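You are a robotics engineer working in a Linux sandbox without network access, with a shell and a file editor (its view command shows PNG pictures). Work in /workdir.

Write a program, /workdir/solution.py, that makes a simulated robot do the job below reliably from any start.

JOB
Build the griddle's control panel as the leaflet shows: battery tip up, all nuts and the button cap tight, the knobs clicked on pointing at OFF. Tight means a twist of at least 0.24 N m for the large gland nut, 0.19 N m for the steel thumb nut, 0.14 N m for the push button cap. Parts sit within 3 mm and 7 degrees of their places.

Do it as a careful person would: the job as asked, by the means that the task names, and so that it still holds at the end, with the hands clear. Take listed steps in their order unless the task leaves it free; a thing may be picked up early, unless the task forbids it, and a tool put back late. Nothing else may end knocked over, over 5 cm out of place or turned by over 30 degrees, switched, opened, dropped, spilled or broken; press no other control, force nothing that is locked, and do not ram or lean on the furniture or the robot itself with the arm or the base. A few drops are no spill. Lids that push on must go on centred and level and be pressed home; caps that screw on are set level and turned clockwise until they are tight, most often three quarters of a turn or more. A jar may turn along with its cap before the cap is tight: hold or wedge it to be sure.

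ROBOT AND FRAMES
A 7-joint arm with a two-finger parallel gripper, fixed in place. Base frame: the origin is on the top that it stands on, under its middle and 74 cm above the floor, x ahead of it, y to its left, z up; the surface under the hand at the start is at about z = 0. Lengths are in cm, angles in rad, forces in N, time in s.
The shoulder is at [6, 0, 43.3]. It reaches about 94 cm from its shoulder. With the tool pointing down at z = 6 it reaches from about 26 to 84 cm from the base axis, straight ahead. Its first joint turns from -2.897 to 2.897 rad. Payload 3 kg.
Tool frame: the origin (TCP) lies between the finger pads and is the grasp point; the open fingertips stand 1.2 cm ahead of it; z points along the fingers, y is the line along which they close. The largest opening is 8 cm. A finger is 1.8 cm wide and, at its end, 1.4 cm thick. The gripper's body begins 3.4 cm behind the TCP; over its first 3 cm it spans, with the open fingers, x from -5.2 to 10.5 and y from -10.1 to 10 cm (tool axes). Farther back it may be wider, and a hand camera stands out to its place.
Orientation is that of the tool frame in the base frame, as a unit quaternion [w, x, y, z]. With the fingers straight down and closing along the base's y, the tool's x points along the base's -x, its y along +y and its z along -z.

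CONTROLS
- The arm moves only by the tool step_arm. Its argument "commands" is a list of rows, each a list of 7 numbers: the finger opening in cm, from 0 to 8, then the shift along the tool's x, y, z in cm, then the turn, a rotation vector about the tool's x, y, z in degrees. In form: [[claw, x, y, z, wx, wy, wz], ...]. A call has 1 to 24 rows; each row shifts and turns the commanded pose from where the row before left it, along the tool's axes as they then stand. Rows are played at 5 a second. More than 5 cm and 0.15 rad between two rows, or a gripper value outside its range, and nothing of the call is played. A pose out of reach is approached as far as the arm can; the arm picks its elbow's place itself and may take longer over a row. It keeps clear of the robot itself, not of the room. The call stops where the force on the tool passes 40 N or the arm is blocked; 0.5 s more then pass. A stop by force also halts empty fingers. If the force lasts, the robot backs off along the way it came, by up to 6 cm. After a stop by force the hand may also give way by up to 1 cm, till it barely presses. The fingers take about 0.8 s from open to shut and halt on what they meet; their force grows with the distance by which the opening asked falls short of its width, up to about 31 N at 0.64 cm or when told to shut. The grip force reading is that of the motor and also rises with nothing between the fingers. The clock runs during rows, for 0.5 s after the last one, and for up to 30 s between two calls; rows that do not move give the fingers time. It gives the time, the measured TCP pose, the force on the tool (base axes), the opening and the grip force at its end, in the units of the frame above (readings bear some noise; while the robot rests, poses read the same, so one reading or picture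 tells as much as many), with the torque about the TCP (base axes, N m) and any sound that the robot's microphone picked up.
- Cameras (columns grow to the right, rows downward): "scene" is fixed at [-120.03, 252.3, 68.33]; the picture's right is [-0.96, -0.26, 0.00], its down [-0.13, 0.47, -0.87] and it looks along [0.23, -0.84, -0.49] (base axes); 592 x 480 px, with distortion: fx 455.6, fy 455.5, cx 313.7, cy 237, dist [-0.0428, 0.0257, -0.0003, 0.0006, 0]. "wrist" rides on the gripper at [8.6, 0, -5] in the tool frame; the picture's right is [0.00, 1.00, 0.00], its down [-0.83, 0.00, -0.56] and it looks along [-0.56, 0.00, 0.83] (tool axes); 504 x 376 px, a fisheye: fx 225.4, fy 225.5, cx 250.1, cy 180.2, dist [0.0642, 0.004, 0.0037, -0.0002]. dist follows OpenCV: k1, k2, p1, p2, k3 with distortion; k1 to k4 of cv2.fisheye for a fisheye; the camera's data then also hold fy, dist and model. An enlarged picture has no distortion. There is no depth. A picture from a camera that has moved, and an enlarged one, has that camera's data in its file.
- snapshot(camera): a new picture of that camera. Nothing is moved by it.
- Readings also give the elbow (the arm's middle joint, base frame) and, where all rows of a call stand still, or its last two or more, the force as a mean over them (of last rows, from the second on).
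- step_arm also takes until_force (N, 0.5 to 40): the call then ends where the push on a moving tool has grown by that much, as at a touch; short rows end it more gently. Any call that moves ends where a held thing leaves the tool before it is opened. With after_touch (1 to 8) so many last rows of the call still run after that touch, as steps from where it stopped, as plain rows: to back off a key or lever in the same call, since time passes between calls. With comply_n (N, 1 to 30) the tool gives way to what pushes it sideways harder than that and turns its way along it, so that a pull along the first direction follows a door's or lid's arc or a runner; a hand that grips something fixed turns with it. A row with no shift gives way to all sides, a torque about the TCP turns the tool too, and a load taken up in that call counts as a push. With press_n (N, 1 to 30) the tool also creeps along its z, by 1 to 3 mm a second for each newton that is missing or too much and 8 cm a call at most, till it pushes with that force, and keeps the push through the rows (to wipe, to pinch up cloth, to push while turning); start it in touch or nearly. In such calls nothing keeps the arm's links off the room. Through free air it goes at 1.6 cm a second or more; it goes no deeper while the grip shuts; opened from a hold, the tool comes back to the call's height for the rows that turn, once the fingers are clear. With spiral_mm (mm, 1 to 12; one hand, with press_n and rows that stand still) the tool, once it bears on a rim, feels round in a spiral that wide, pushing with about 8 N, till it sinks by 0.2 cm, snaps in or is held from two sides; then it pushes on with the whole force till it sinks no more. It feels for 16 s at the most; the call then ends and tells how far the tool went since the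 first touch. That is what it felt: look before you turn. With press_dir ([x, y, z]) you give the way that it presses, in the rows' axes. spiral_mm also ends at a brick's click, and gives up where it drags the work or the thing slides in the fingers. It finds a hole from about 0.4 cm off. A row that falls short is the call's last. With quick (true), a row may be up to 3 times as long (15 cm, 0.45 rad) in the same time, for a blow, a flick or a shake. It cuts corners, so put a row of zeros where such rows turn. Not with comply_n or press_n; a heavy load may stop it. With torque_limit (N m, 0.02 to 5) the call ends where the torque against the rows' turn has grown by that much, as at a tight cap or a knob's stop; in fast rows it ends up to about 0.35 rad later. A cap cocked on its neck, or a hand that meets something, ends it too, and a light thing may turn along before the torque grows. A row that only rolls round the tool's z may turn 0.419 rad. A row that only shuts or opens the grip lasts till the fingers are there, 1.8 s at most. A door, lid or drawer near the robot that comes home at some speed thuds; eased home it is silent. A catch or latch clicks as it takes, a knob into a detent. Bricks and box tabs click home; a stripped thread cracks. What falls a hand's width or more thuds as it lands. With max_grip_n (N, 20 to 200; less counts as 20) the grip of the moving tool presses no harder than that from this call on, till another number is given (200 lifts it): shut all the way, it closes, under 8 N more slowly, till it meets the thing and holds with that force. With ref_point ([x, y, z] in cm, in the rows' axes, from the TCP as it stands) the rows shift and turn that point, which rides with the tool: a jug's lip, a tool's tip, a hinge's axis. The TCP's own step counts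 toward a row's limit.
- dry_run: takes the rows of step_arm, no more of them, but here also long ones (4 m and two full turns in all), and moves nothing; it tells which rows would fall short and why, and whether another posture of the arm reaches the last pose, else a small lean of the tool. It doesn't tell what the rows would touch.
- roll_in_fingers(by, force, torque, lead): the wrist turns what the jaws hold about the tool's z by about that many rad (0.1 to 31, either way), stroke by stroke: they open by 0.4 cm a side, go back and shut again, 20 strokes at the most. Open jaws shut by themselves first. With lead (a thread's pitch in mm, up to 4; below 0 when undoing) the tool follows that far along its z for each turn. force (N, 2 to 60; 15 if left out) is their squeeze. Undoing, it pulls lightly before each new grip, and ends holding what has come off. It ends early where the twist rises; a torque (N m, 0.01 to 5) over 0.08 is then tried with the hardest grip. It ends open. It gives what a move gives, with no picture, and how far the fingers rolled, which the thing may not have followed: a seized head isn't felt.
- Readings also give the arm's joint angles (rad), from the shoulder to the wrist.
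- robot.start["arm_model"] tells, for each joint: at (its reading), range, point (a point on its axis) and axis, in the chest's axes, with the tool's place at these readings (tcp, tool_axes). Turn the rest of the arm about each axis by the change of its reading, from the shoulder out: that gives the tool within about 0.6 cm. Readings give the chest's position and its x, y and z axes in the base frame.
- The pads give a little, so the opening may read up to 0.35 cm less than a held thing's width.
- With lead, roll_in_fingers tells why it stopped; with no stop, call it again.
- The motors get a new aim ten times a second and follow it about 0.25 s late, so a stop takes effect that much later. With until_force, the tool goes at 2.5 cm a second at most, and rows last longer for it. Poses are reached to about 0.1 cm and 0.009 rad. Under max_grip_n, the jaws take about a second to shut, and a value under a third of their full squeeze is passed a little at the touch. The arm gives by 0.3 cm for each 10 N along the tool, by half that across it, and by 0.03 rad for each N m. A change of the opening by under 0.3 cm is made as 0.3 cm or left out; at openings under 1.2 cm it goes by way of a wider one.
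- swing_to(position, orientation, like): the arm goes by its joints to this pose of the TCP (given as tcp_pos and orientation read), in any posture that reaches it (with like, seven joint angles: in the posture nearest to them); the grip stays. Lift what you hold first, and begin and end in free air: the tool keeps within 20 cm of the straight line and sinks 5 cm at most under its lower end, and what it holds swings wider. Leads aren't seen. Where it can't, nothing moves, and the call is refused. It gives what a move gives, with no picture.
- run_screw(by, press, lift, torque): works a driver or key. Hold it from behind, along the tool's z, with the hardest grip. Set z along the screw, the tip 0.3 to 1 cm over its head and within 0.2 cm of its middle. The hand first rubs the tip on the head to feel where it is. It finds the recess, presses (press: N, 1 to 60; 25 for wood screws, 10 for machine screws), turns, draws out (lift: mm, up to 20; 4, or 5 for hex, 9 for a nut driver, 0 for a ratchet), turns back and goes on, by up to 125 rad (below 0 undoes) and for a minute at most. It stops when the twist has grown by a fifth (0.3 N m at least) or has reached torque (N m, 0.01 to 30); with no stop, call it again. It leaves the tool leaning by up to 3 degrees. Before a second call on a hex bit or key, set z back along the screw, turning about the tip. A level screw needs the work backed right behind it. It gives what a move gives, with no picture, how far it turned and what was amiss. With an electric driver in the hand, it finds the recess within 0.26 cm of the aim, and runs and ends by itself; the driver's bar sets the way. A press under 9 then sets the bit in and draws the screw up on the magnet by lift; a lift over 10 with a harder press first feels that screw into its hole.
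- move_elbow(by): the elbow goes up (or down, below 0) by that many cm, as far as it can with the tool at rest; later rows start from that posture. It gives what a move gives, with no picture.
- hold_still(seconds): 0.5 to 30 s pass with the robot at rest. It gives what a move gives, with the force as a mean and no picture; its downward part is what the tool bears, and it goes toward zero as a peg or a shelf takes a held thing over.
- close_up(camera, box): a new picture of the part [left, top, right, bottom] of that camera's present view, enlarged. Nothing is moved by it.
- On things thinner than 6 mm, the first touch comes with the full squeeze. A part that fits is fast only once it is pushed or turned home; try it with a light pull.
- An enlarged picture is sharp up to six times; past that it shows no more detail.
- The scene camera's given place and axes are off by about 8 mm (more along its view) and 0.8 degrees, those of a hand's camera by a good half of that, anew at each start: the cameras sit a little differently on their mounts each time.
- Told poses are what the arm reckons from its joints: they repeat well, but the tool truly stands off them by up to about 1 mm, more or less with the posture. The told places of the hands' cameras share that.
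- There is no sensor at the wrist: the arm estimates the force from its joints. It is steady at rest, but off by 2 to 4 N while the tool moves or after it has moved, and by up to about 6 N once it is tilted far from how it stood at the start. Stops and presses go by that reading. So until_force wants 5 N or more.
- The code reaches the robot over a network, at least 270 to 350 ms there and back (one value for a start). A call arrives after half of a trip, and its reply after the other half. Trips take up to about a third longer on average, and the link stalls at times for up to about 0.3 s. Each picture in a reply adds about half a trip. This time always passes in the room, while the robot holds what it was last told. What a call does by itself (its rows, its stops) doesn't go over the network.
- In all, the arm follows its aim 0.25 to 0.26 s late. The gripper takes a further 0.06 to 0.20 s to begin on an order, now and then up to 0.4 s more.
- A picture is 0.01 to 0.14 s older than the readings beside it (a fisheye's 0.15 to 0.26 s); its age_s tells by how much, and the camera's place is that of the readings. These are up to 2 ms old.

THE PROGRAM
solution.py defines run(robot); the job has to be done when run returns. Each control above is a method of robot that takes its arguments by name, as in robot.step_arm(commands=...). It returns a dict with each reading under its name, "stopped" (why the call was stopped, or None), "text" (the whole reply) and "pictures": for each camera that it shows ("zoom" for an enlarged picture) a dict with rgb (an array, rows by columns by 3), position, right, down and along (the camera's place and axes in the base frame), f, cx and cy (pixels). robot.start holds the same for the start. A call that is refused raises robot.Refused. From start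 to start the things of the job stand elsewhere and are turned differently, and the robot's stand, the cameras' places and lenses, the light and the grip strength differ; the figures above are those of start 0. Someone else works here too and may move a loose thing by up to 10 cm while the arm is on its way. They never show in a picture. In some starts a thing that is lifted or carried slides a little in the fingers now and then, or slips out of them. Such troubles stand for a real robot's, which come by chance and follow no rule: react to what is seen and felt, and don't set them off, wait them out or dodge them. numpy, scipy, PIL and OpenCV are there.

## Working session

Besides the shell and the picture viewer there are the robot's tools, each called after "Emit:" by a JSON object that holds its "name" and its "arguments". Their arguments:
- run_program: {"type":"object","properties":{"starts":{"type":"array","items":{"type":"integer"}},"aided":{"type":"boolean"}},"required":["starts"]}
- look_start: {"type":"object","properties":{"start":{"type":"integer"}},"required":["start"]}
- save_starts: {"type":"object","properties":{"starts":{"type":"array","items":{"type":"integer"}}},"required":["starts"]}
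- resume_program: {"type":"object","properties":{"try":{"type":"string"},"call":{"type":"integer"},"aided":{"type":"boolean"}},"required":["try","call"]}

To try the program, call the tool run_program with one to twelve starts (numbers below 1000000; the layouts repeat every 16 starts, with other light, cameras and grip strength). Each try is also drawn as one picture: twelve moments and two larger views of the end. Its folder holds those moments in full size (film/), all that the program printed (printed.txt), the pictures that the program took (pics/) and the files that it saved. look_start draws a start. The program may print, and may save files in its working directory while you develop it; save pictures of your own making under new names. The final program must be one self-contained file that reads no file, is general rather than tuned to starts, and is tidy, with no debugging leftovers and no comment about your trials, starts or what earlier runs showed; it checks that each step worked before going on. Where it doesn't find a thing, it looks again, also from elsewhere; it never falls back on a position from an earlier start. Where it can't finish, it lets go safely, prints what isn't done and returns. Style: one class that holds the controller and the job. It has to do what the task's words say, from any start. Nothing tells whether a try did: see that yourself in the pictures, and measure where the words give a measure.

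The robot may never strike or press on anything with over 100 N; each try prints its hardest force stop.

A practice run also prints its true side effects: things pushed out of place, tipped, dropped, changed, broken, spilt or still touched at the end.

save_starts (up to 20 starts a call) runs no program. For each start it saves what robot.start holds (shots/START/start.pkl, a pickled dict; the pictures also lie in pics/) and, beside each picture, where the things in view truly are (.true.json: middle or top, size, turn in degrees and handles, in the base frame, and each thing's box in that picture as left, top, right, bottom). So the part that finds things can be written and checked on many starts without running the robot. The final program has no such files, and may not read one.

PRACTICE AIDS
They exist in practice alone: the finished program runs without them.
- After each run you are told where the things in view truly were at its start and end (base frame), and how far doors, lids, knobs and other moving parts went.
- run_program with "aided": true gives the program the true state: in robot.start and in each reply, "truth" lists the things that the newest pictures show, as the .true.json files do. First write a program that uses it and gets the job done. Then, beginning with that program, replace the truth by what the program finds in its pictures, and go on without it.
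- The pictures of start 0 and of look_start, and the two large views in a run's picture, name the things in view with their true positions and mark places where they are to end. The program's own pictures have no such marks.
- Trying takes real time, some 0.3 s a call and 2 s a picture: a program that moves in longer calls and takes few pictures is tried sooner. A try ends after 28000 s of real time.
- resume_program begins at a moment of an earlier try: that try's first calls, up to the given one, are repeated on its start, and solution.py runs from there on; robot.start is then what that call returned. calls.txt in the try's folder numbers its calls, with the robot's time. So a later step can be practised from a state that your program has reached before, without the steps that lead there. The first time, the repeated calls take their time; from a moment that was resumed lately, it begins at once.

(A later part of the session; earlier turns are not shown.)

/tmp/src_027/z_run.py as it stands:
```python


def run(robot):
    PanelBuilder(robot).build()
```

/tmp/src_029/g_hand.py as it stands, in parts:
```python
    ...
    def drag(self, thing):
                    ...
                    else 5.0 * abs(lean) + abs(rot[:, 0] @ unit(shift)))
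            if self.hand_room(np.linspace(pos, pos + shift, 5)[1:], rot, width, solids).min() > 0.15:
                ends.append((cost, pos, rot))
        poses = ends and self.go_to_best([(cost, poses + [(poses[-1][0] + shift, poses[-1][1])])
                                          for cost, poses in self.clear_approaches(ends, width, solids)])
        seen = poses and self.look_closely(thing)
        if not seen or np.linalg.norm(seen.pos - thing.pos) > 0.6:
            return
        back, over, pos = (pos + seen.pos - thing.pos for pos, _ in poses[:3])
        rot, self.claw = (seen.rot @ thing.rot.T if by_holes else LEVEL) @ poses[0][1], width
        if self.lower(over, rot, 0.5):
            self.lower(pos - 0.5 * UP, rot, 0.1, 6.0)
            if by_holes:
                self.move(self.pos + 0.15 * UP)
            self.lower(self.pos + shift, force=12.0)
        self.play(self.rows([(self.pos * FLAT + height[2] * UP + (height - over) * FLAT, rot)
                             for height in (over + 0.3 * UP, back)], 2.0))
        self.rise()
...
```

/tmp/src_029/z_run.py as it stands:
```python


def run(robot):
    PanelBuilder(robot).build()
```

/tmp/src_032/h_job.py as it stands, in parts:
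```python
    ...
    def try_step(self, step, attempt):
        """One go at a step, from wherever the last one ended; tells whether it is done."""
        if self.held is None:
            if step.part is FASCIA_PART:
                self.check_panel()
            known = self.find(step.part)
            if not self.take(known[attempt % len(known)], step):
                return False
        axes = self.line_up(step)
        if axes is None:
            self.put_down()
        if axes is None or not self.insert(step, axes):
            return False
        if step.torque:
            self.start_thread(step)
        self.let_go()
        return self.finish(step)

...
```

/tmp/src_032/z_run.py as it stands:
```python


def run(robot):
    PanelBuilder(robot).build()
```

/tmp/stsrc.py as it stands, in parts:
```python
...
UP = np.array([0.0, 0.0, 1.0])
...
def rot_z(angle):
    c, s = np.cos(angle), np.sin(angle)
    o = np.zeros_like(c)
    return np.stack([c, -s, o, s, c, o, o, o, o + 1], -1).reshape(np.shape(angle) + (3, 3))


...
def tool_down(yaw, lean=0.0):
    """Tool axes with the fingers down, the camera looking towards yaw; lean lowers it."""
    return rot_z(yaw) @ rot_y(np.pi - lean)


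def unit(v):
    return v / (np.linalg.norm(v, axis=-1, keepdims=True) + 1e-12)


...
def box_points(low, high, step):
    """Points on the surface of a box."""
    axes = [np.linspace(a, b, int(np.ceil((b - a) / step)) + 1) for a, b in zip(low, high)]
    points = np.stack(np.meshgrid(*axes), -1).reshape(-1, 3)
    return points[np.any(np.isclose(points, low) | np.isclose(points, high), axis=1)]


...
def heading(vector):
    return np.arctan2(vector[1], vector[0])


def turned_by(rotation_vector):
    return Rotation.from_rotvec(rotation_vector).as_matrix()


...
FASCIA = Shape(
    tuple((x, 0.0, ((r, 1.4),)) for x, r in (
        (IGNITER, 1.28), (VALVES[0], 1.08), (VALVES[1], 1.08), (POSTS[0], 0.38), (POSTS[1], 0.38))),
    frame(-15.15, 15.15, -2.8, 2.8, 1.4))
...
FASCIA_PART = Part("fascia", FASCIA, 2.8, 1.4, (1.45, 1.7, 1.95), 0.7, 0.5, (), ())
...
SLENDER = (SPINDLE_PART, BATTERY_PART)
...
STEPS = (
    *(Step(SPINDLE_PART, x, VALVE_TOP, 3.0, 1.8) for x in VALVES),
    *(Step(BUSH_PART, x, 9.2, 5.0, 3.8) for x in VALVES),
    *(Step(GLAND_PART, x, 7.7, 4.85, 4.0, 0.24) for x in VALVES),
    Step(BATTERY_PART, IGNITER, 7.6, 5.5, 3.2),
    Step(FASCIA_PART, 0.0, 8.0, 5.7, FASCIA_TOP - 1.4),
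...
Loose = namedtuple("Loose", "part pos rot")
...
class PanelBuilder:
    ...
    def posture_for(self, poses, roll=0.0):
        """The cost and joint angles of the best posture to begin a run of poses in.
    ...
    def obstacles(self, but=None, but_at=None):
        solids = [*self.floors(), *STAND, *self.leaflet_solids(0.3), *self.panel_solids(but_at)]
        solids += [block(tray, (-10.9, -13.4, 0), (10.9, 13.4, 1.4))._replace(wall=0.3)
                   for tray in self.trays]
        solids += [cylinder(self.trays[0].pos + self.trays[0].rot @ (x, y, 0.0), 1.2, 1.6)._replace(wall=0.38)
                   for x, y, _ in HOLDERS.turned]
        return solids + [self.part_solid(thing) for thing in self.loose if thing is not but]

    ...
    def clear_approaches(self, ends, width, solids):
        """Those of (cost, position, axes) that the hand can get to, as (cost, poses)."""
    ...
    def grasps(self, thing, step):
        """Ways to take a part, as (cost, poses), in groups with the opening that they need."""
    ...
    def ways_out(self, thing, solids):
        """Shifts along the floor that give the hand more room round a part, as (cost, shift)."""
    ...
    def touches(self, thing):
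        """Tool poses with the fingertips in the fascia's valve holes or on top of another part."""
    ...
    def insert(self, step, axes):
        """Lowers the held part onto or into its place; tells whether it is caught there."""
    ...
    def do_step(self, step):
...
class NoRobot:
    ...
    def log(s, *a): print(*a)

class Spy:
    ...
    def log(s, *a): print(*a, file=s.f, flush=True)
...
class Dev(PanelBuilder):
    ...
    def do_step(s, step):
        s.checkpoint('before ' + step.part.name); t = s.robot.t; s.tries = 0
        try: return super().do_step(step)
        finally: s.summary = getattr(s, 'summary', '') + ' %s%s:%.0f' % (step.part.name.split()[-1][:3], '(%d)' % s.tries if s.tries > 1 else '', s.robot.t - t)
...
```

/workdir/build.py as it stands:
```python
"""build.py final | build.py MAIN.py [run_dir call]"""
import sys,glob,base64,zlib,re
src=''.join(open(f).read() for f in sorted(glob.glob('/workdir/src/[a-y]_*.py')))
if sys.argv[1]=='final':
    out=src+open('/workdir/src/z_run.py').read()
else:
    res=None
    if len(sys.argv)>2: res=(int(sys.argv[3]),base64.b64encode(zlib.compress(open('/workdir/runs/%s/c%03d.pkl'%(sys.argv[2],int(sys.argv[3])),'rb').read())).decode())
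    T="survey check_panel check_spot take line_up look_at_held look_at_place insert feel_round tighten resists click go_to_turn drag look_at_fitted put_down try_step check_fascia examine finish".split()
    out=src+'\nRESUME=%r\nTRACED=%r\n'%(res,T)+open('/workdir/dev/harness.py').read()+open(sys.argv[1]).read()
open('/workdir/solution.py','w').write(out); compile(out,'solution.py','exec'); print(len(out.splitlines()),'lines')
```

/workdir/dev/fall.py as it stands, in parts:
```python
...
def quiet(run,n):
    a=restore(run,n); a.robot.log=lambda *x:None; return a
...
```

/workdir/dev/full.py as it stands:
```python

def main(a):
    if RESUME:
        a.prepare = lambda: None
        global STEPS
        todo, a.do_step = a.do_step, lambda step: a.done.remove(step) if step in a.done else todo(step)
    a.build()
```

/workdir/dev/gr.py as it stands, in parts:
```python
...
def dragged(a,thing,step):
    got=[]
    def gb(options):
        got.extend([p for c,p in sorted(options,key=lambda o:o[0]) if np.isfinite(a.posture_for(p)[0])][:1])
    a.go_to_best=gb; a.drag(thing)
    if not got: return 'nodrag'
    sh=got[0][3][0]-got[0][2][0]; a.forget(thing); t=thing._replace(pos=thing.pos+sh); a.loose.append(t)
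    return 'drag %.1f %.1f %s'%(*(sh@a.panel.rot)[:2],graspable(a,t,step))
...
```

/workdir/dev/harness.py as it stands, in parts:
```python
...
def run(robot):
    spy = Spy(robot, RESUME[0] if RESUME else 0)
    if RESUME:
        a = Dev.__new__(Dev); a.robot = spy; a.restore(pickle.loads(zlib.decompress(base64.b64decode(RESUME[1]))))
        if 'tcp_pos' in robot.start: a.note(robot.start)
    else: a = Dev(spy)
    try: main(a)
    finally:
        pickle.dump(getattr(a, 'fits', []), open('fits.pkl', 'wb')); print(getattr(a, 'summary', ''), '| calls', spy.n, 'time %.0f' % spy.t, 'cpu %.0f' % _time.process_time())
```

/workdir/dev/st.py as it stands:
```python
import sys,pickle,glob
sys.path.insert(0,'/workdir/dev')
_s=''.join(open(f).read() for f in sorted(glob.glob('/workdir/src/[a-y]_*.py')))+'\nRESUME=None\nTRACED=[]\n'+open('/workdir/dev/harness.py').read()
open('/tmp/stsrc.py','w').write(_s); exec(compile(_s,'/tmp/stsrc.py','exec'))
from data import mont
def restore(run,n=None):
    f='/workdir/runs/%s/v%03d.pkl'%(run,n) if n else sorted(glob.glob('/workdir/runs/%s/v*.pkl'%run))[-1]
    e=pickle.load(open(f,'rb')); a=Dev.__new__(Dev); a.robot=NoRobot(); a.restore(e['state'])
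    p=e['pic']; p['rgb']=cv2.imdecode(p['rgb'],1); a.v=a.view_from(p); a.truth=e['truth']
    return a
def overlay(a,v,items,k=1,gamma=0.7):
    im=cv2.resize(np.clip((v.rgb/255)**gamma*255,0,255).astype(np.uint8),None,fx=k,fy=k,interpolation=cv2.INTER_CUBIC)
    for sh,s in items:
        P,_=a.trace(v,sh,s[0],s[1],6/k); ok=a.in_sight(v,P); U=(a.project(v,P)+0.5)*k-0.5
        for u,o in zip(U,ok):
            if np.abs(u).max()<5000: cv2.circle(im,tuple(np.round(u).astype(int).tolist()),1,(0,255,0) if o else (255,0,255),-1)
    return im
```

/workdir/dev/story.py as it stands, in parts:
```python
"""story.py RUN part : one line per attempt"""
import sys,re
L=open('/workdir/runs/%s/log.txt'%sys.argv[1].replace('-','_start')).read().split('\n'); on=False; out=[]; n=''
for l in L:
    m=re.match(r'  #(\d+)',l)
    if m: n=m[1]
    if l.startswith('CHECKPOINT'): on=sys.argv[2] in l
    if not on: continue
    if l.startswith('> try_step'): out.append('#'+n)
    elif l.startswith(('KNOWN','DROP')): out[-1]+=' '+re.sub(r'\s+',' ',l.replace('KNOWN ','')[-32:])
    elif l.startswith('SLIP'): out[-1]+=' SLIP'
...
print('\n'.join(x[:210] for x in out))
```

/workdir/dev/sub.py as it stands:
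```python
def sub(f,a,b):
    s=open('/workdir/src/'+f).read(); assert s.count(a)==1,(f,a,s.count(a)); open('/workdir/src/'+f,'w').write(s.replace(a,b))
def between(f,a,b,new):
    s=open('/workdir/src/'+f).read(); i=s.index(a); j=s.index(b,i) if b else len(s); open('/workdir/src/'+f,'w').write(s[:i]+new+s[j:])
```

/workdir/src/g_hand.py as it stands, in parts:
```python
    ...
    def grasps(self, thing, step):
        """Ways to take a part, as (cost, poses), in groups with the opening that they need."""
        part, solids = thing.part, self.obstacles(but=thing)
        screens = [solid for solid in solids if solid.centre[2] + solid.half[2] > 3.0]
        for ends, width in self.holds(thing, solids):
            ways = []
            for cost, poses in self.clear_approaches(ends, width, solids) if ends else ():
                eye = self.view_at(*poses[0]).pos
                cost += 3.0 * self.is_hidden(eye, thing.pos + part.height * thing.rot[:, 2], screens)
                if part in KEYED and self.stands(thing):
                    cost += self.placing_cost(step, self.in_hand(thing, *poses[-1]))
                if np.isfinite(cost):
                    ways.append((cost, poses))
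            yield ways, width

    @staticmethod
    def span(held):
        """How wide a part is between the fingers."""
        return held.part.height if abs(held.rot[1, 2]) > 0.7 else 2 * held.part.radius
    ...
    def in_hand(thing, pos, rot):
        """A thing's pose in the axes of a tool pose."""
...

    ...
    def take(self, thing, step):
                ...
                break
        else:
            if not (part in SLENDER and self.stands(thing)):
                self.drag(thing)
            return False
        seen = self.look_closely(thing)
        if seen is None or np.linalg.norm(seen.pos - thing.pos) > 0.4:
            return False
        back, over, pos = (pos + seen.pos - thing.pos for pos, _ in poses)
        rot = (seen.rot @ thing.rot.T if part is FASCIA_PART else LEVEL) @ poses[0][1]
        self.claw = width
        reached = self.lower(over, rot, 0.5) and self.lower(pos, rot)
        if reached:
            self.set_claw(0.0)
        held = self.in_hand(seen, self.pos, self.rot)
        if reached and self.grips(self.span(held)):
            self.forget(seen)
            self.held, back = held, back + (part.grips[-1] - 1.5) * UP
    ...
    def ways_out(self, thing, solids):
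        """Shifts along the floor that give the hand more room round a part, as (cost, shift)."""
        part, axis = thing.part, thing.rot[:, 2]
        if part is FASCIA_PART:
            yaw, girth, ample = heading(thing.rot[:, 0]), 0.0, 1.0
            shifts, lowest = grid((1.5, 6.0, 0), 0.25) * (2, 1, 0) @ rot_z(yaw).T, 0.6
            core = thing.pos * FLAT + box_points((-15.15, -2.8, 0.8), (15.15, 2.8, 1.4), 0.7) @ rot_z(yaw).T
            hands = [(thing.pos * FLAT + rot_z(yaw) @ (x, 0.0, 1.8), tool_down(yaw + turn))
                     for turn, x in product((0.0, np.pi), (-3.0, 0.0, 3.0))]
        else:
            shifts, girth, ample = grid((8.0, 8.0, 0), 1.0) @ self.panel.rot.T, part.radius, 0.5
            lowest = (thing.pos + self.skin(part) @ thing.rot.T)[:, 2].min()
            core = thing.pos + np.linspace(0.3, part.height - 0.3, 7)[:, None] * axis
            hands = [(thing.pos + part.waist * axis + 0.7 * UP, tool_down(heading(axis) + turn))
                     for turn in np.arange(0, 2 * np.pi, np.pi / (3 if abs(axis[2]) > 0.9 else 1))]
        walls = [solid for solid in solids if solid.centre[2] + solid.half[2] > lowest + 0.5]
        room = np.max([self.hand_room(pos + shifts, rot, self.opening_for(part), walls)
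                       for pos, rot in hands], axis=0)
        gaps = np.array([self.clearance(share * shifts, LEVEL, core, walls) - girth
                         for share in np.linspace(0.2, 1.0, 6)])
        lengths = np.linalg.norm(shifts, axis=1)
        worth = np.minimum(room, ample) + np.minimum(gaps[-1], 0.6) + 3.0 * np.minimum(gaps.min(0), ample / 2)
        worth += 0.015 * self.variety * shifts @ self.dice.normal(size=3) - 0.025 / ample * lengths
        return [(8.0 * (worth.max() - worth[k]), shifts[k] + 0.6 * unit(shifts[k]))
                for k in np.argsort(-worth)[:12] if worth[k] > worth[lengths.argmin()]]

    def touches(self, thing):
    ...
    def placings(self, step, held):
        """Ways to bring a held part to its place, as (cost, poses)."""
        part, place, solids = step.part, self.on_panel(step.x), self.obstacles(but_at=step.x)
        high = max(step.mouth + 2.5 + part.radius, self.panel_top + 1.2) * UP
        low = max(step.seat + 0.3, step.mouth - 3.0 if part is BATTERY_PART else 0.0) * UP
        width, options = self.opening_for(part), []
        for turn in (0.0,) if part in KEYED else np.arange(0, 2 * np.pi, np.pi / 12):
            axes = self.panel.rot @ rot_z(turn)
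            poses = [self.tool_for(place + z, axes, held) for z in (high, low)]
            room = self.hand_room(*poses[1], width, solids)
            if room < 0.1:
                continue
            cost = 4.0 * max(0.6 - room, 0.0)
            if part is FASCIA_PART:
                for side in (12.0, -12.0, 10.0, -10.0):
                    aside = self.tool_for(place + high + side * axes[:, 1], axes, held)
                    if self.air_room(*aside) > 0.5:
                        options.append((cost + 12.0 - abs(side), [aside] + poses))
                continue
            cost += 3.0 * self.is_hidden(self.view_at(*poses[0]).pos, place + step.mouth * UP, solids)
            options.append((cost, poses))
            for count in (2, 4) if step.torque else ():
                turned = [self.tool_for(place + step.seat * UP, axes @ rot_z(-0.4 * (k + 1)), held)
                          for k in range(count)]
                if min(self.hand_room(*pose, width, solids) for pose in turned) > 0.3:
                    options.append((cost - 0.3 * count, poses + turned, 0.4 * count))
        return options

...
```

View /workdir/m.png

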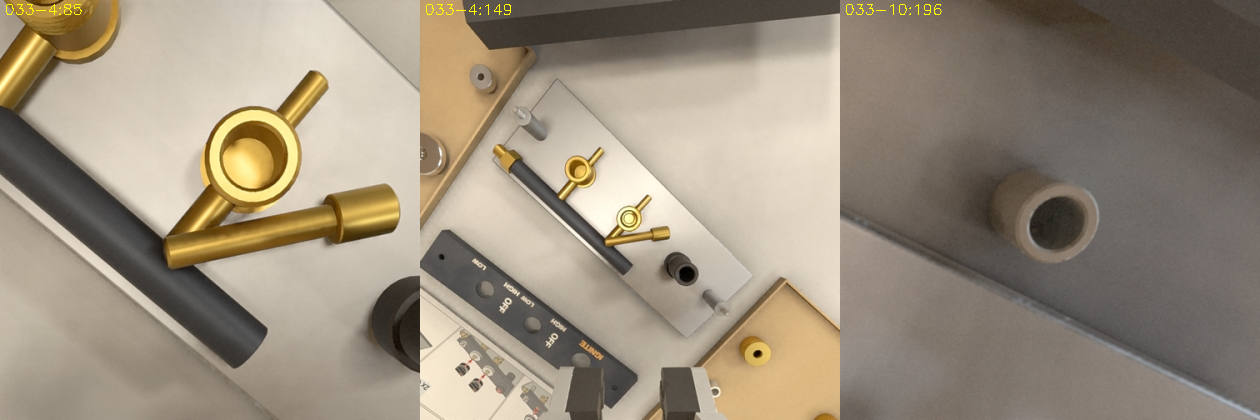

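```bash
cd /workdir; cat > t.py <<'E'
import sys; sys.path.insert(0,'/workdir/dev')
from fall import *
def one(x):
    run,n=x; a=quiet(run,n); a.variety=0; a.misses=[]; out=[]
    thing=[t for t in a.loose if t.part in a.tumbled][0]; solids=a.obstacles(but=thing); part=thing.part
    for ways,w in a.grasps(thing,STEPS[0]): out.append('%d/%d'%(sum(np.isfinite(a.posture_for(p)[0]) for c,p in ways[:20]),len(ways)))
    S=a.ways_out(thing,solids); out.append('shifts '+str([(s@a.panel.rot)[:2].round(1).tolist() for c,s in S[:6]]))
    T=a.touches(thing); C=list(a.clear_approaches(T,0.0,solids)); out.append('touches %d clear %d reach %d'%(len(T),len(C),sum(np.isfinite(a.posture_for(p)[0]) for c,p in C)))
    skin=thing.pos+a.skin(part)@thing.rot.T; top=skin[skin[:,2]>skin[:,2].max()-0.1].mean(0) if part not in SLENDER else thing.pos+1.0*thing.rot[:,2]+0.77*UP
    ends=[]
    for yaw,lean,roll in product(np.arange(24)*np.pi/12,np.arange(-1.0,0.7,0.2),(-0.4,-0.2,0,0.2,0.4)):
        rot=tool_down(yaw,lean)@turned_by((roll,0,0)); tips=box_points((-0.9,-1.5,1.19),(0.9,1.5,1.2),0.5)@rot.T; low=tips[tips[:,2]<tips[:,2].min()+0.1].mean(0)
        ends.append((yaw*1000+lean+roll*0,top-low,rot))
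    C=list(a.clear_approaches(ends,0.0,solids)); R=[p for c,p in C if np.isfinite(a.posture_for(p)[0])]
    out.append('general %d clear %d reach %d'%(len(ends),len(C),len(R)))
    out.append(str([(p[-1][1][:,2].round(2).tolist(),int(np.degrees(heading(-p[-1][1][:,0])))) for p in R[:6]]))
    return run+' '+' '.join(out)
with Pool(2) as p: print('\n'.join(p.map(one,[('033_start4',147),('033_start10',233)])))
E
python t.py
```

```text
033_start4 0/0 0/0 0/0 shifts [[-7.4, -8.5], [-7.4, -7.4], [-6.4, -8.5], [-6.4, -7.5], [-7.5, -6.4], [-8.5, -7.4]] touches 320 clear 15 reach 15 general 1080 clear 73 reach 73 [([-0.28, 0.33, -0.9], 14), ([-0.24, 0.14, -0.96], 14), ([-0.19, -0.05, -0.98], 14), ([-0.1, 0.38, -0.92], 14), ([-0.05, 0.19, -0.98], 14), ([0.0, 0.0, -1.0], 14)]
033_start10 0/0 0/0 0/0 0/0 0/0 0/0 0/0 shifts [[6.6, 0.0], [7.6, 0.0], [7.6, -1.1], [-8.6, -0.0], [8.6, 0.0], [8.6, -1.1]] touches 384 clear 0 reach 0 general 1080 clear 0 reach 0 []
```

```bash
cd /workdir; python - <<'E'
import sys; sys.path.insert(0,'dev')
from sub import *
sub('g_hand.py','''        return [(8.0 * (worth.max() - worth[k]), shifts[k] + 0.6 * unit(shifts[k]))
                for k in np.argsort(-worth)[:12] if worth[k] > worth[lengths.argmin()]]
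''','''        best = {}
        for k in np.argsort(-worth):
            if worth[k] > worth[lengths.argmin()]:
                way = round(2.5 * heading(shifts[k])), lengths[k] // 3.0
                best.setdefault(way, (8.0 * (worth.max() - worth[k]), shifts[k] + 0.6 * unit(shifts[k])))
        return list(best.values())[:20]
''')
sub('h_job.py','known[attempt % len(known)]','known[attempt // 3 % len(known)]')
E
cat > t2.py <<'E'
import sys; sys.path.insert(0,'/workdir/dev')
from gr import *
for run,n in (('033_start4',147),):
    a=quiet(run,n); a.variety=0; a.misses=[]
    thing=[t for t in a.loose if t.part in a.tumbled][0]
    print([(round(c,1),(s@a.panel.rot)[:2].round(1).tolist()) for c,s in a.ways_out(thing,a.obstacles(but=thing))])
    t0=time.time(); print(dragged(a,thing,STEPS[0]),time.time()-t0)
E
python t2.py; python dev/fall.py lie | tail -4; time python dev/gr.py | grep -o "[0-9][^|]*\(NONE\|UNRE\)[^|]*\|.* none .*"
```

```text
[(np.float64(0.0), [-7.4, -8.5]), (np.float64(2.9), [-8.5, -6.4]), (np.float64(4.0), [-6.4, -6.4]), (np.float64(10.9), [-3.3, -5.5]), (np.float64(12.9), [-2.4, -2.4]), (np.float64(12.9), [-3.5, -2.3]), (np.float64(14.7), [-8.5, 7.4]), (np.float64(15.4), [-4.3, -8.5]), (np.float64(16.5), [-2.5, -1.3]), (np.float64(18.7), [-7.5, -5.3]), (np.float64(19.1), [-2.6, -0.0]), (np.float64(19.3), [-3.6, -0.0]), (np.float64(19.8), [-4.3, 7.5]), (np.float64(20.1), [-2.3, -4.5]), (np.float64(20.6), [-1.3, -2.5]), (np.float64(21.1), [-5.3, 8.5]), (np.float64(23.3), [-5.5, 4.4])]
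drag -8.5 7.4 True 7.768942356109619
1:254 n cap t90 z1.5 none                      | 7:205 thumb t90 z1.1 none                     
ok 80 of 82 cpu 4.4 low scores [0.48, 0.49, 0.5, 0.53, 0.56, 0.58, 0.6, 0.62, 0.62, 0.62, 0.62, 0.65]
10:161 gland t90 z2.8 [-12 -4] NONE drag 6.6 -0.0 False   
10:204 thumb t0 z2.0 [-11 1] NONE drag -0.0 3.6 True       
13:105  bush t0 z2.0 [-3 -1] NONE drag -4.3 8.5 True       
13:197 thumb t90 z2.3 [-3 -2] NONE drag -5.3 7.5 True      
13:218 thumb t180 z1.2 [24 -5] NONE drag -0.0 3.6 True    
4:248 bezel t23 z2.3 [4 2] NONE drag -2.1 -8.6 True       
4:305 knob t33 z3.3 [9 2] NONE nodrag                      
7:258 bezel t180 z2.0 [4 -2] NONE drag -1.6 0.0 True       
3:75 indle t80 z2.0 [-7 4] NONE drag -8.6 1.1 True         
8:174  bush t0 z1.2 [-2 1] NONE drag -2.6 -0.0 True        
86 none 10 cpu max 50
real	3m40.065s
user	7m12.679s
sys	0m1.735s
```

```bash
cd /workdir; ls runs/033_start4/c*.pkl; cat > dev/one.py <<'E'

def main(a):
    take = a.take
    def taken(thing, step):
        a.log('KNOWN', thing.part.name, ((thing.pos - a.panel.pos) @ a.panel.rot).round(1), 't%.0f' % np.degrees(np.arccos(np.clip(thing.rot[2, 2], -1, 1))))
        return take(thing, step)
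    a.take = taken
    try: a.do_step(STEPS[len(a.done)])
    except Failure as e: print(e)
E
python build.py dev/one.py 033_start4 105
```

```text
runs/033_start4/c051.pkl
runs/033_start4/c106.pklTraceback (most recent call last):
  File "/workdir/build.py", line 8, in <module>
    if len(sys.argv)>2: res=(int(sys.argv[3]),base64.b64encode(zlib.compress(open('/workdir/runs/%s/c%03d.pkl'%(sys.argv[2],int(sys.argv[3])),'rb').read())).decode())
                                                                             ~~~~^^^^^^^^^^^^^^^^^^^^^^^^^^^^^^^^^^^^^^^^^^^^^^^^^^^^^^^^^^^^^^^^^^
FileNotFoundError: [Errno 2] No such file or directory: '/workdir/runs/033_start4/c105.pkl'
```

Emit:
{"name": "resume_program", "arguments": {"try": "033_start4", "call": 105, "aided": true}}

```text
start 4: the program crashed; ended at 238 s after 0 calls; force stops 0; side effects: none; picture: runs/034_start4/film.png
truly, at the start (base frame, cm): gas manifold middle [30.3, -2.3, 4.0], turned -138.0 degrees; black fascia panel middle [42.2, -15.5, 0.7], turned -135.0 degrees; brass valve spindle middle [66.5, 12.7, 4.1], turned -135.0 degrees; white seal bush middle [57.6, 29.8, 0.8], turned -126.0 degrees; brass valve spindle middle [58.0, 4.2, 4.1], turned -135.0 degrees; white seal bush middle [53.1, 7.0, 1.2], turned 136.0 degrees; red igniter battery middle [64.1, 9.8, 2.9], turned 65.0 degrees; large gland nut middle [60.4, 22.5, 1.3], turned 18.0 degrees; large gland nut middle [48.1, 12.4, 1.3], turned 176.0 degrees; burner knob middle [14.3, -36.2, 1.8], turned -78.0 degrees; camp grill knob middle [44.6, 34.7, -13.7], turned -135.0 degrees; valve part tray middle [56.2, 14.5, 0.8], turned -135.0 degrees; camp grill knob middle [49.1, 39.2, -13.7], turned -135.0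 degrees
truly, at the end (base frame, cm): gas manifold middle [30.3, -2.3, 4.0], turned -138.0 degrees; black fascia panel middle [42.2, -15.5, 0.7], turned -135.0 degrees; brass valve spindle middle [30.1, -2.1, 5.5], turned 28.0 degrees; chrome bezel middle [21.1, -24.3, 1.2], turned 49.0 degrees; brass valve spindle middle [36.8, -0.9, 1.9], turned 90.0 degrees; chrome bezel middle [9.3, -28.4, 1.2], turned -90.0 degrees; red igniter battery middle [64.1, 9.8, 2.9], turned 65.0 degrees; steel thumb nut middle [14.2, -16.3, 1.2], turned 70.0 degrees; burner knob middle [22.8, -30.5, 1.8], turned -135.0 degrees; large gland nut middle [48.1, 12.5, 1.3], turned 176.0 degrees; steel thumb nut middle [16.2, -26.9, 1.2], turned -94.0 degrees; burner knob middle [14.3, -36.2, 1.8], turned -78.0 degrees; push button cap middle [3.0, -26.2, 1.6], turned -135.0 degrees; knob tray middle [13.8, -27.9, 0.7], turned -135.0 degrees; valve part tray middle [56.2, 14.5, 0.8], turned -135.0 degrees; control panel leaflet middle [48.0, -31.3, 13.3], turned -137.0 degrees
Traceback (most recent call last):
  File "solution.py", line 2123, in run
    else: a = Dev(spy)
              ~~~^^^^^
  File "solution.py", line 266, in __init__
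    self.lens, self.cardboard = self.told_view(robot.start["pictures"]["wrist"]), np.zeros(3)
                                               ~~~~~~~~~~~~~~~~~~~~~~~^^^^^^^^^
KeyError: 'wrist'
```

```bash
cd /workdir; python build.py dev/one.py 033_start4 106
```

```text
2139 lines
```

Emit:
{"name": "resume_program", "arguments": {"try": "033_start4", "call": 106, "aided": true}}

```text
start 4: the program ran to its end; ended at 368 s after 54 calls; force stops 0; side effects: none; picture: runs/035_start4/film.png
truly, at the start (base frame, cm): gas manifold middle [30.3, -2.3, 4.0], turned -138.0 degrees; black fascia panel middle [42.2, -15.5, 0.7], turned -135.0 degrees; brass valve spindle middle [66.5, 12.7, 4.1], turned -135.0 degrees; white seal bush middle [57.6, 29.8, 0.8], turned -126.0 degrees; brass valve spindle middle [58.0, 4.2, 4.1], turned -135.0 degrees; white seal bush middle [53.1, 7.0, 1.2], turned 136.0 degrees; red igniter battery middle [64.1, 9.8, 2.9], turned 65.0 degrees; large gland nut middle [60.4, 22.5, 1.3], turned 18.0 degrees; large gland nut middle [48.1, 12.4, 1.3], turned 176.0 degrees; burner knob middle [14.3, -36.2, 1.8], turned -78.0 degrees; camp grill knob middle [44.6, 34.7, -13.7], turned -135.0 degrees; valve part tray middle [56.2, 14.5, 0.8], turned -135.0 degrees; camp grill knob middle [49.1, 39.2, -13.7], turned -135.0 degrees
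truly, at the end (base frame, cm): gas manifold middle [30.3, -2.3, 4.0], turned -138.0 degrees; black fascia panel middle [42.2, -15.5, 0.7], turned -135.0 degrees; brass valve spindle middle [30.1, -2.1, 5.5], turned 28.0 degrees; chrome bezel middle [21.1, -24.3, 1.2], turned 49.0 degrees; brass valve spindle middle [24.7, -6.9, 5.5], turned -130.0 degrees; white seal bush middle [53.1, 7.0, 1.2], turned 136.0 degrees; red igniter battery middle [64.1, 9.8, 2.9], turned 65.0 degrees; large gland nut middle [60.4, 22.5, 1.3], turned 18.0 degrees; steel thumb nut middle [14.2, -16.3, 1.2], turned 70.0 degrees; burner knob middle [22.8, -30.5, 1.8], turned -135.0 degrees; large gland nut middle [48.1, 12.5, 1.3], turned 176.0 degrees; steel thumb nut middle [16.2, -26.9, 1.2], turned -94.0 degrees; knob tray middle [13.8, -27.9, 0.7], turned -135.0 degrees; control panel leaflet middle [48.0, -31.3, 13.3], turned -137.0 degrees; sausage roller frame middle [26.8, -2.2, -25.3], turned -135.0 degrees; valve part tray middle [56.2, 14.5, 0.8], turned -135.0 degrees
 !0.9 spi(2):97 spi(3):368 | calls 159 time 368 cpu 33
```

```bash
cd /workdir; python - <<'E'
import re,glob,numpy as np
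for f in sorted(glob.glob('runs/032*/log.txt')):
    t=open(f).read(); t=t[t.index('before fascia'):t.index('before thumb')]
    st=re.findall(r'locate station v\d+ s\S+ (\S+) (\S+) .* yaw (\S+)',t)[0]; p=np.array(st[:2],float); y=np.radians(float(st[2])); ax=np.array([-np.sin(y),np.cos(y)])
    i=t.rindex('> line_up'); F=re.findall(r'locate FASCIA v\d+ s\S+ (\S+) (\S+) (\S+)',t[:i])[-1]; G=re.findall(r'locate FASCIA v\d+ s\S+ (\S+) (\S+) (\S+)',t[i:])[0]
    sw=re.findall(r'swing (\S+) (\S+) (\S+) ',t[i:t.rindex('> insert')])
    print(f[14:17],'pick y %.1f aside y %.1f z %s'%((np.array(F[:2],float)-p)@ax,(np.array(G[:2],float)-p)@ax,G[2]),'swings',[(round(float((np.array(s[:2],float)-p)@ax)),s[2]) for s in sw if s[0][0] in '-0123456789'])
E
python dev/story.py 031-12 fascia | head -5;python dev/story.py 031-14 fascia | head -8; for r in 031_start0 031_start5 031_start9 031_start12 031_start14 031_start15; do grep -c "DROP fascia" runs/$r/log.txt; done | tr '\n' ' '; grep -A12 "DROP fascia" runs/031*/log.txt | grep "hunt FASCIA" | cut -c1-120
```

```text
100 pick y 14.0 aside y 12.0 z 13.21 swings [(14, '14.2'), (11, '14.2'), (12, '14.7')]
101 pick y 12.2 aside y 12.0 z 13.20 swings [(17, '18.6'), (2, '19.5'), (-7, '20.4'), (-2, '21.2'), (17, '21.9'), (12, '15.0')]
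102 pick y 13.0 aside y -12.1 z 13.23 swings [(-12, '14.9')]
103 pick y 13.7 aside y 12.1 z 13.22 swings [(13, '21.5'), (14, '19.5'), (15, '20.3'), (13, '21.1'), (10, '21.1'), (6, '21.9'), (12, '15.0')]
104 pick y 12.0 aside y 12.0 z 13.31 swings [(12, '15.3')]
105 pick y 13.7 aside y 12.0 z 13.30 swings [(10, '16.4'), (12, '15.0')]
106 pick y 12.3 aside y 12.0 z 13.27 swings [(12, '15.0')]
107 pick y 12.4 aside y 12.0 z 13.15 swings [(17, '18.7'), (3, '19.5'), (-7, '20.4'), (-2, '21.3'), (17, '22.2'), (12, '15.2')]
#485 fascia fascia [ 0.2 17.4 0. ] t0 drag take=F
#501 fascia fascia [ 0.1 13.4 0. ] t0 take=T([0.02,-0.01,1.69]),([0.,-0.,-1.])) DROP fascia 0.69 finish
#532 fascia fascia fascia fascia fascia fascia fascia fascia fascia fascia fascia
#395 fascia fascia [ 3.2 15. -0. ] t0 drag take=F
#412 fascia fascia [ 1.2 14. -0. ] t0 take=T([3.04,-0.03,1.7]),([-0.01,-0.01,-1.])) DROP fascia 0.74 finish
#449 fascia fascia fascia [4. 4.4 1.9] t12 drag take=F
#461 fascia fascia [3.8 4.5 4. ] t41 drag take=F
#478 fascia fascia fascia [3.9 4.3 3.3] t26 drag touch494 take=F
#495 fascia fascia [3.8 4.6 4. ] t42 drag take=F
#511 fascia fascia [3.7 4.6 4.1] t43 drag take=F
#527 fascia fascia fascia [3.8 4.6 4. ] t45 drag touch543 take=F
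1 0 0 1 1 0 
```

```bash
cd /workdir; for s in 101 103 107; do awk '/CHECKPOINT.*before fascia/,/CHECKPOINT.*before thumb/' runs/032_start$s/log.txt | awk '/> take/{b=""} {b=b"\n"$0} /> insert/{print b; exit}' | grep " swing \|> take\|line_up" | cut -c1-90; done
```

```text
> take ('fascia', array([ 41.61, -10.01,   0.  ])) ('fascia', 0.0)
  #279 swing 43.7 -7.8 11.2 [-0.2, 0.4, 0.0, 2.7, 0.0, 0.1, -1.0] 
> line_up ('fascia', 0.0)
  #286 swing 49.5 -9.0 18.6 [-0.2, 0.2, 0.0, 2.7, -0.0, 0.1, -1.0] 
  #287 swing 36.6 -1.2 19.5 [-0.6, -0.1, 0.6, 2.9, -0.5, 0.5, -0.8] 
  #288 swing 31.2 6.9 20.4 [-1.3, 0.3, 1.6, 2.8, -0.6, 1.1, -0.5] 
  #289 swing 37.3 5.9 21.2 [-1.7, 1.0, 1.5, 2.8, -1.2, 1.0, -0.3] 
  #290 swing 48.5 -10.4 21.9 [-1.9, 1.4, 1.5, 2.6, -1.7, 1.3, -0.0] 
  #291 swing 42.6 -8.9 15.0 [-1.9, 1.4, 1.3, 2.6, -1.7, 1.3, -0.0] 
< line_up  cpu 1.4 ('held', array([ 3.19, -0.  ,  1.77]), array([ 0.  , -0.01, -1.  ]))
> take ('fascia', array([ 35.05, -16.67,   0.  ])) ('fascia', 0.0)
  #318 swing 36.0 -15.5 11.2 [-0.3, 0.3, 0.0, 2.8, 0.7, 0.0, 1.3] 
> line_up ('fascia', 0.0)
  #325 swing 35.9 -14.1 21.5 [-0.2, -0.1, -0.1, 3.0, 0.8, 0.1, 1.3] 
  #326 swing 39.7 -13.0 19.5 [-0.2, 0.0, -0.2, 3.0, -0.1, -0.1, 0.5] 
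  #327 swing 43.3 -9.7 20.3 [-0.2, 0.1, -0.3, 2.9, -0.9, -0.2, -0.4] 
  #328 swing 42.7 -8.0 21.1 [-0.2, 0.1, -0.4, 2.8, -1.3, -0.3, -0.7] 
  #329 swing 39.0 -7.4 21.1 [-0.3, 0.2, -0.4, 2.7, -1.8, -0.4, -1.1] 
  #330 swing 30.0 -11.3 21.9 [-0.2, 0.2, -0.5, 2.6, -2.7, -0.5, -1.8] 
  #331 swing 35.4 -13.8 15.0 [-0.1, 0.4, -0.5, 2.4, -2.6, -0.4, -1.8] 
< line_up  cpu 1.4 ('held', array([-1.66,  0.04,  1.77]), array([ 0., -0., -1.]))
> take ('fascia', array([37.19, 21.06, -0.  ])) ('fascia', 0.0)
  #292 swing 37.1 24.0 11.2 [0.6, 0.4, 0.0, 2.7, -0.0, 0.1, -0.9] 
> line_up ('fascia', 0.0)
  #299 swing 41.8 27.7 18.7 [0.6, 0.2, 0.0, 2.7, -0.1, 0.1, -0.9] 
  #300 swing 27.7 22.9 19.5 [0.3, -0.1, 0.6, 2.9, -0.5, 0.5, -0.7] 
  #301 swing 18.3 24.0 20.4 [-0.4, 0.3, 1.6, 2.8, -0.7, 1.0, -0.5] 
  #302 swing 22.9 27.8 21.3 [-0.8, 1.0, 1.5, 2.8, -1.2, 1.0, -0.3] 
  #303 swing 41.8 25.4 22.2 [-1.1, 1.5, 1.5, 2.6, -1.7, 1.3, -0.0] 
  #304 swing 36.9 22.0 15.2 [-1.1, 1.4, 1.3, 2.6, -1.7, 1.3, -0.0] 
< line_up  cpu 1.5 ('held', array([2.83, 0.  , 2.01]), array([-0.,  0., -1.]))
```

```bash
cd /workdir; python - <<'E'
import sys; sys.path.insert(0,'dev')
from sub import *
sub('g_hand.py','''                if np.isfinite(cost):
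                    ways.append((cost, poses))
            yield ways, width
''','''                if np.isfinite(cost):
                    ways.append((cost, poses))
            if part is FASCIA_PART:
                yield [(cost + more, poses + poses[:1] + onward) for cost, poses in ways
                       for more, onward in self.placings(step, self.in_hand(thing, *poses[-1]))], width
            yield ways, width
''')
sub('g_hand.py','''        """Ways to take a part, as (cost, poses), in groups with the opening that they need."""
''','''        """Ways to take a part, as (cost, poses), in groups with the opening that they need.

        The long fascia is best taken in a posture that leads straight on to its place.
        """
''')
sub('g_hand.py','''        back, over, pos = (pos + seen.pos - thing.pos for pos, _ in poses)
''','''        back, over, pos = (pos + seen.pos - thing.pos for pos, _ in poses[:3])
''')
sub('g_hand.py','''                for side in (12.0, -12.0, 10.0, -10.0):
''','''                for more, side in enumerate((12.0, 10.0, -12.0, -10.0)):
''')
sub('g_hand.py','options.append((cost + 12.0 - abs(side), [aside] + poses))','options.append((cost + more, [aside] + poses))')
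E
cat > t2.py <<'E'
import sys; sys.path.insert(0,'/workdir/dev')
from gr import *
import re
def one(run):
    t=open('/workdir/runs/%s/log.txt'%run).read()
    if 'before thumb' not in t: return run
    t=t[t.index('before fascia'):t.index('before thumb')]; t=t[:t.rindex('> take')]; n=int(re.findall(r'locate FASCIA v(\d+)',t)[-1])
    a=quiet(run,n); a.variety=0; a.misses=[]; x=re.findall(r'locate FASCIA v\d+ s\S+ (\S+) (\S+) .* yaw (\S+)',t)[-1]
    a.loose=[l for l in a.loose if l.part is not FASCIA_PART]; thing=Loose(FASCIA_PART,np.array([float(x[0]),float(x[1]),0]),rot_z(np.radians(float(x[2])))); a.loose.append(thing)
    t0=time.process_time(); out=run
    for ways,w in a.grasps(thing,STEPS[7]):
        R=sorted([(c+a.posture_for(p)[0],i) for i,(c,p) in enumerate(ways)])
        if R and np.isfinite(R[0][0]):
            p=ways[R[0][1]][1]; out+=' | %.1f %s'%(R[0][0],a.posture_for(p)[1].round(1))+(' side %.0f'%((p[4][0]-a.panel.pos)@a.panel.rot[:,1]) if len(p)>3 else '')
        else: out+=' | none'
    return out+' cpu %.0f'%(time.process_time()-t0)
with Pool(2) as p: print('\n'.join(p.map(one,[f.split('/')[-1] for f in sorted(glob.glob('/workdir/runs/032*')+glob.glob('/workdir/runs/029*')+glob.glob('/workdir/runs/033*'))],1)))
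E
python t2.py
```

```text
029_start50 | 4.1 [-1.   0.6  0.7  2.4 -1.1  0.5 -0.1] side 12 | 2.8 [-0.1  0.4 -0.   2.6  0.   0.1 -0.9] cpu 5
029_start53 | 5.6 [-0.1  0.6 -0.3  2.2 -2.7 -0.4 -1.5] side 12 | 3.9 [-0.3  0.4  0.   2.7 -0.   0.  -1.1] cpu 3
029_start54 | 1.4 [-0.8  0.5 -0.   2.4  0.   0.3 -0.7] side 12 | 1.4 [-0.8  0.5 -0.   2.4  0.   0.3 -0.7] cpu 3
029_start57 | 3.6 [-1.3  0.8  1.   2.5 -1.4  0.7  0.1] side 12 | 2.6 [-0.1  0.4  0.   2.6 -0.   0.1 -0.8] cpu 5
029_start60 | 5.1 [-0.1  0.6 -0.3  2.2 -2.7 -0.4 -1.6] side 12 | 3.7 [-0.3  0.3 -0.   2.8  0.   0.  -1.1] cpu 3
029_start63 | 5.9 [-0.3  0.6 -0.3  2.3 -2.7 -0.3 -1.7] side 12 | 4.8 [-0.4  0.3 -0.   2.8 -0.  -0.  -1.2] cpu 1
032_start100 | 4.9 [-0.2  0.6 -0.3  2.3 -2.6 -0.4 -1.7] side 12 | 3.6 [-0.4  0.3  0.   2.8 -0.   0.  -1.1] cpu 5
032_start101 | 5.8 [-0.1  0.6 -0.3  2.2 -2.7 -0.4 -1.5] side 12 | 4.2 [-0.3  0.4  0.   2.8 -0.   0.  -1.1] cpu 3
032_start102 | 1.4 [-0.8  0.5  0.   2.4 -0.   0.3 -0.7] side 12 | 1.4 [-0.8  0.5  0.   2.4 -0.   0.3 -0.7] cpu 3
032_start103 | 5.4 [-0.3  0.6 -0.4  2.3 -2.5 -0.3 -2. ] side 12 | 4.4 [-0.6  0.3 -0.   2.8 -0.7 -0.  -0.8] cpu 3
032_start104 | 7.8 [ 0.5  0.5 -0.3  2.4 -2.6 -0.3  1.4] side 12 | 6.5 [ 0.1  0.5  0.3  2.4  2.5 -0.3 -0.5] cpu 0
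032_start105 | 3.8 [-1.1  0.6  0.8  2.5 -1.2  0.5  0. ] side 12 | 2.7 [-0.1  0.4  0.   2.6 -0.   0.1 -0.8] cpu 4
032_start106 | 7.3 [-0.5  0.5  0.4  2.4  2.5 -0.3 -1.2] side 12 | 6.0 [-0.5  0.5  0.3  2.4  2.5 -0.3 -1.2] cpu 2
032_start107 | 7.3 [ 0.8  0.6 -0.3  2.2 -2.7 -0.4 -1.4] side 12 | 4.7 [ 0.6  0.4  0.   2.7 -0.   0.1 -1. ] cpu 3
033_start1 | 4.4 [-0.3  0.7  0.8  2.5 -1.2  0.5  0.1] side 12 | 3.2 [ 0.7  0.4  0.   2.6 -0.   0.1 -0.8] cpu 3
033_start10
033_start15 | 6.1 [-0.2  0.6 -0.3  2.3 -2.6 -0.3  1.4] side 12 | 5.0 [-0.6  0.3  0.   2.8 -0.6  0.  -0.7] cpu 1
033_start4
033_start7 | 5.4 [-0.3  0.6 -0.3  2.3 -2.6 -0.3  1.2] side 12 | 4.4 [-0.6  0.3  0.   2.8 -0.7  0.  -0.8] cpu 1
```

```bash
cd /workdir; cat > dev/carry.py <<'E'
import re,glob,sys,numpy as np,collections
D=collections.defaultdict(list)
for f in sum([sorted(glob.glob('/workdir/runs/%s*/log.txt'%r)) for r in sys.argv[1:]],[]):
    t=open(f).read()
    for m in re.finditer(r"#\d+ t(\d+) [^\n]*\n(?:   REF[^\n]*\n)*< take True[^\n]*\n> line_up \('([a-z ]+)'((?:(?!< try_step|SLIP).)*?)> insert[^\n]*\n  #\d+ t(\d+)",t,re.S):
        sw=re.findall(r'#\d+ swing (\S+) (\S+) (\S+) ',m[3]); D[m[2]].append((int(m[4])-int(m[1]),len(sw),max(float(s[2]) for s in sw)))
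for k,v in D.items():
    v=np.array(v); print(k.ljust(14),'time',v[:,0].astype(int).tolist(),'top',v[:,2].round().astype(int).tolist())
E
python dev/carry.py 032
```

```text
valve spindle  time [10, 9, 11, 12, 7, 8, 10, 10, 10, 10, 25, 11, 11, 10, 11, 10] top [19, 17, 19, 20, 16, 17, 19, 19, 19, 17, 19, 20, 19, 19, 19, 19]
seal bush      time [10, 12, 11, 17, 6, 8, 9, 10, 11, 9, 9, 11, 6, 10, 10, 11] top [15, 15, 15, 15, 15, 15, 15, 15, 15, 15, 16, 15, 15, 15, 15, 15]
gland nut      time [12, 9, 13, 12, 8, 11, 10, 10, 12, 10, 11, 12, 8, 11, 11, 11] top [14, 14, 14, 14, 14, 14, 14, 14, 14, 14, 16, 14, 14, 14, 14, 14]
battery        time [11, 5, 6, 10, 10, 5, 9, 5] top [16, 15, 15, 16, 16, 15, 15, 15]
fascia         time [12, 20, 6, 21, 6, 9, 6, 19] top [15, 22, 15, 22, 15, 16, 15, 22]
thumb nut      time [11, 8, 10, 7, 10, 8, 9, 7, 7, 6, 11, 12, 9, 13, 13, 21] top [16, 16, 13, 14, 16, 14, 14, 16, 14, 14, 14, 16, 14, 14, 16, 20]
button cap     time [10, 10, 11, 9, 10, 10, 10, 12] top [14, 16, 14, 14, 14, 14, 14, 16]
bezel          time [7, 7, 7, 7, 11, 10, 6, 7, 8, 7, 11, 7, 11, 12, 7, 8] top [16, 16, 16, 16, 17, 16, 16, 16, 16, 16, 17, 16, 16, 16, 16, 16]
knob           time [9, 9, 12, 6, 6, 6, 7, 12, 6, 10, 11, 11, 6, 8] top [15, 15, 17, 15, 15, 15, 15, 16, 15, 15, 15, 15, 15, 15]
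```

```bash
cd /workdir; rm -rf /tmp/src_036; cp -r src /tmp/src_036; python build.py dev/full.py; df -h /workdir | tail -1
```

```text
2143 lines
/dev/vda        252G  7.3G   74G   9% /
```

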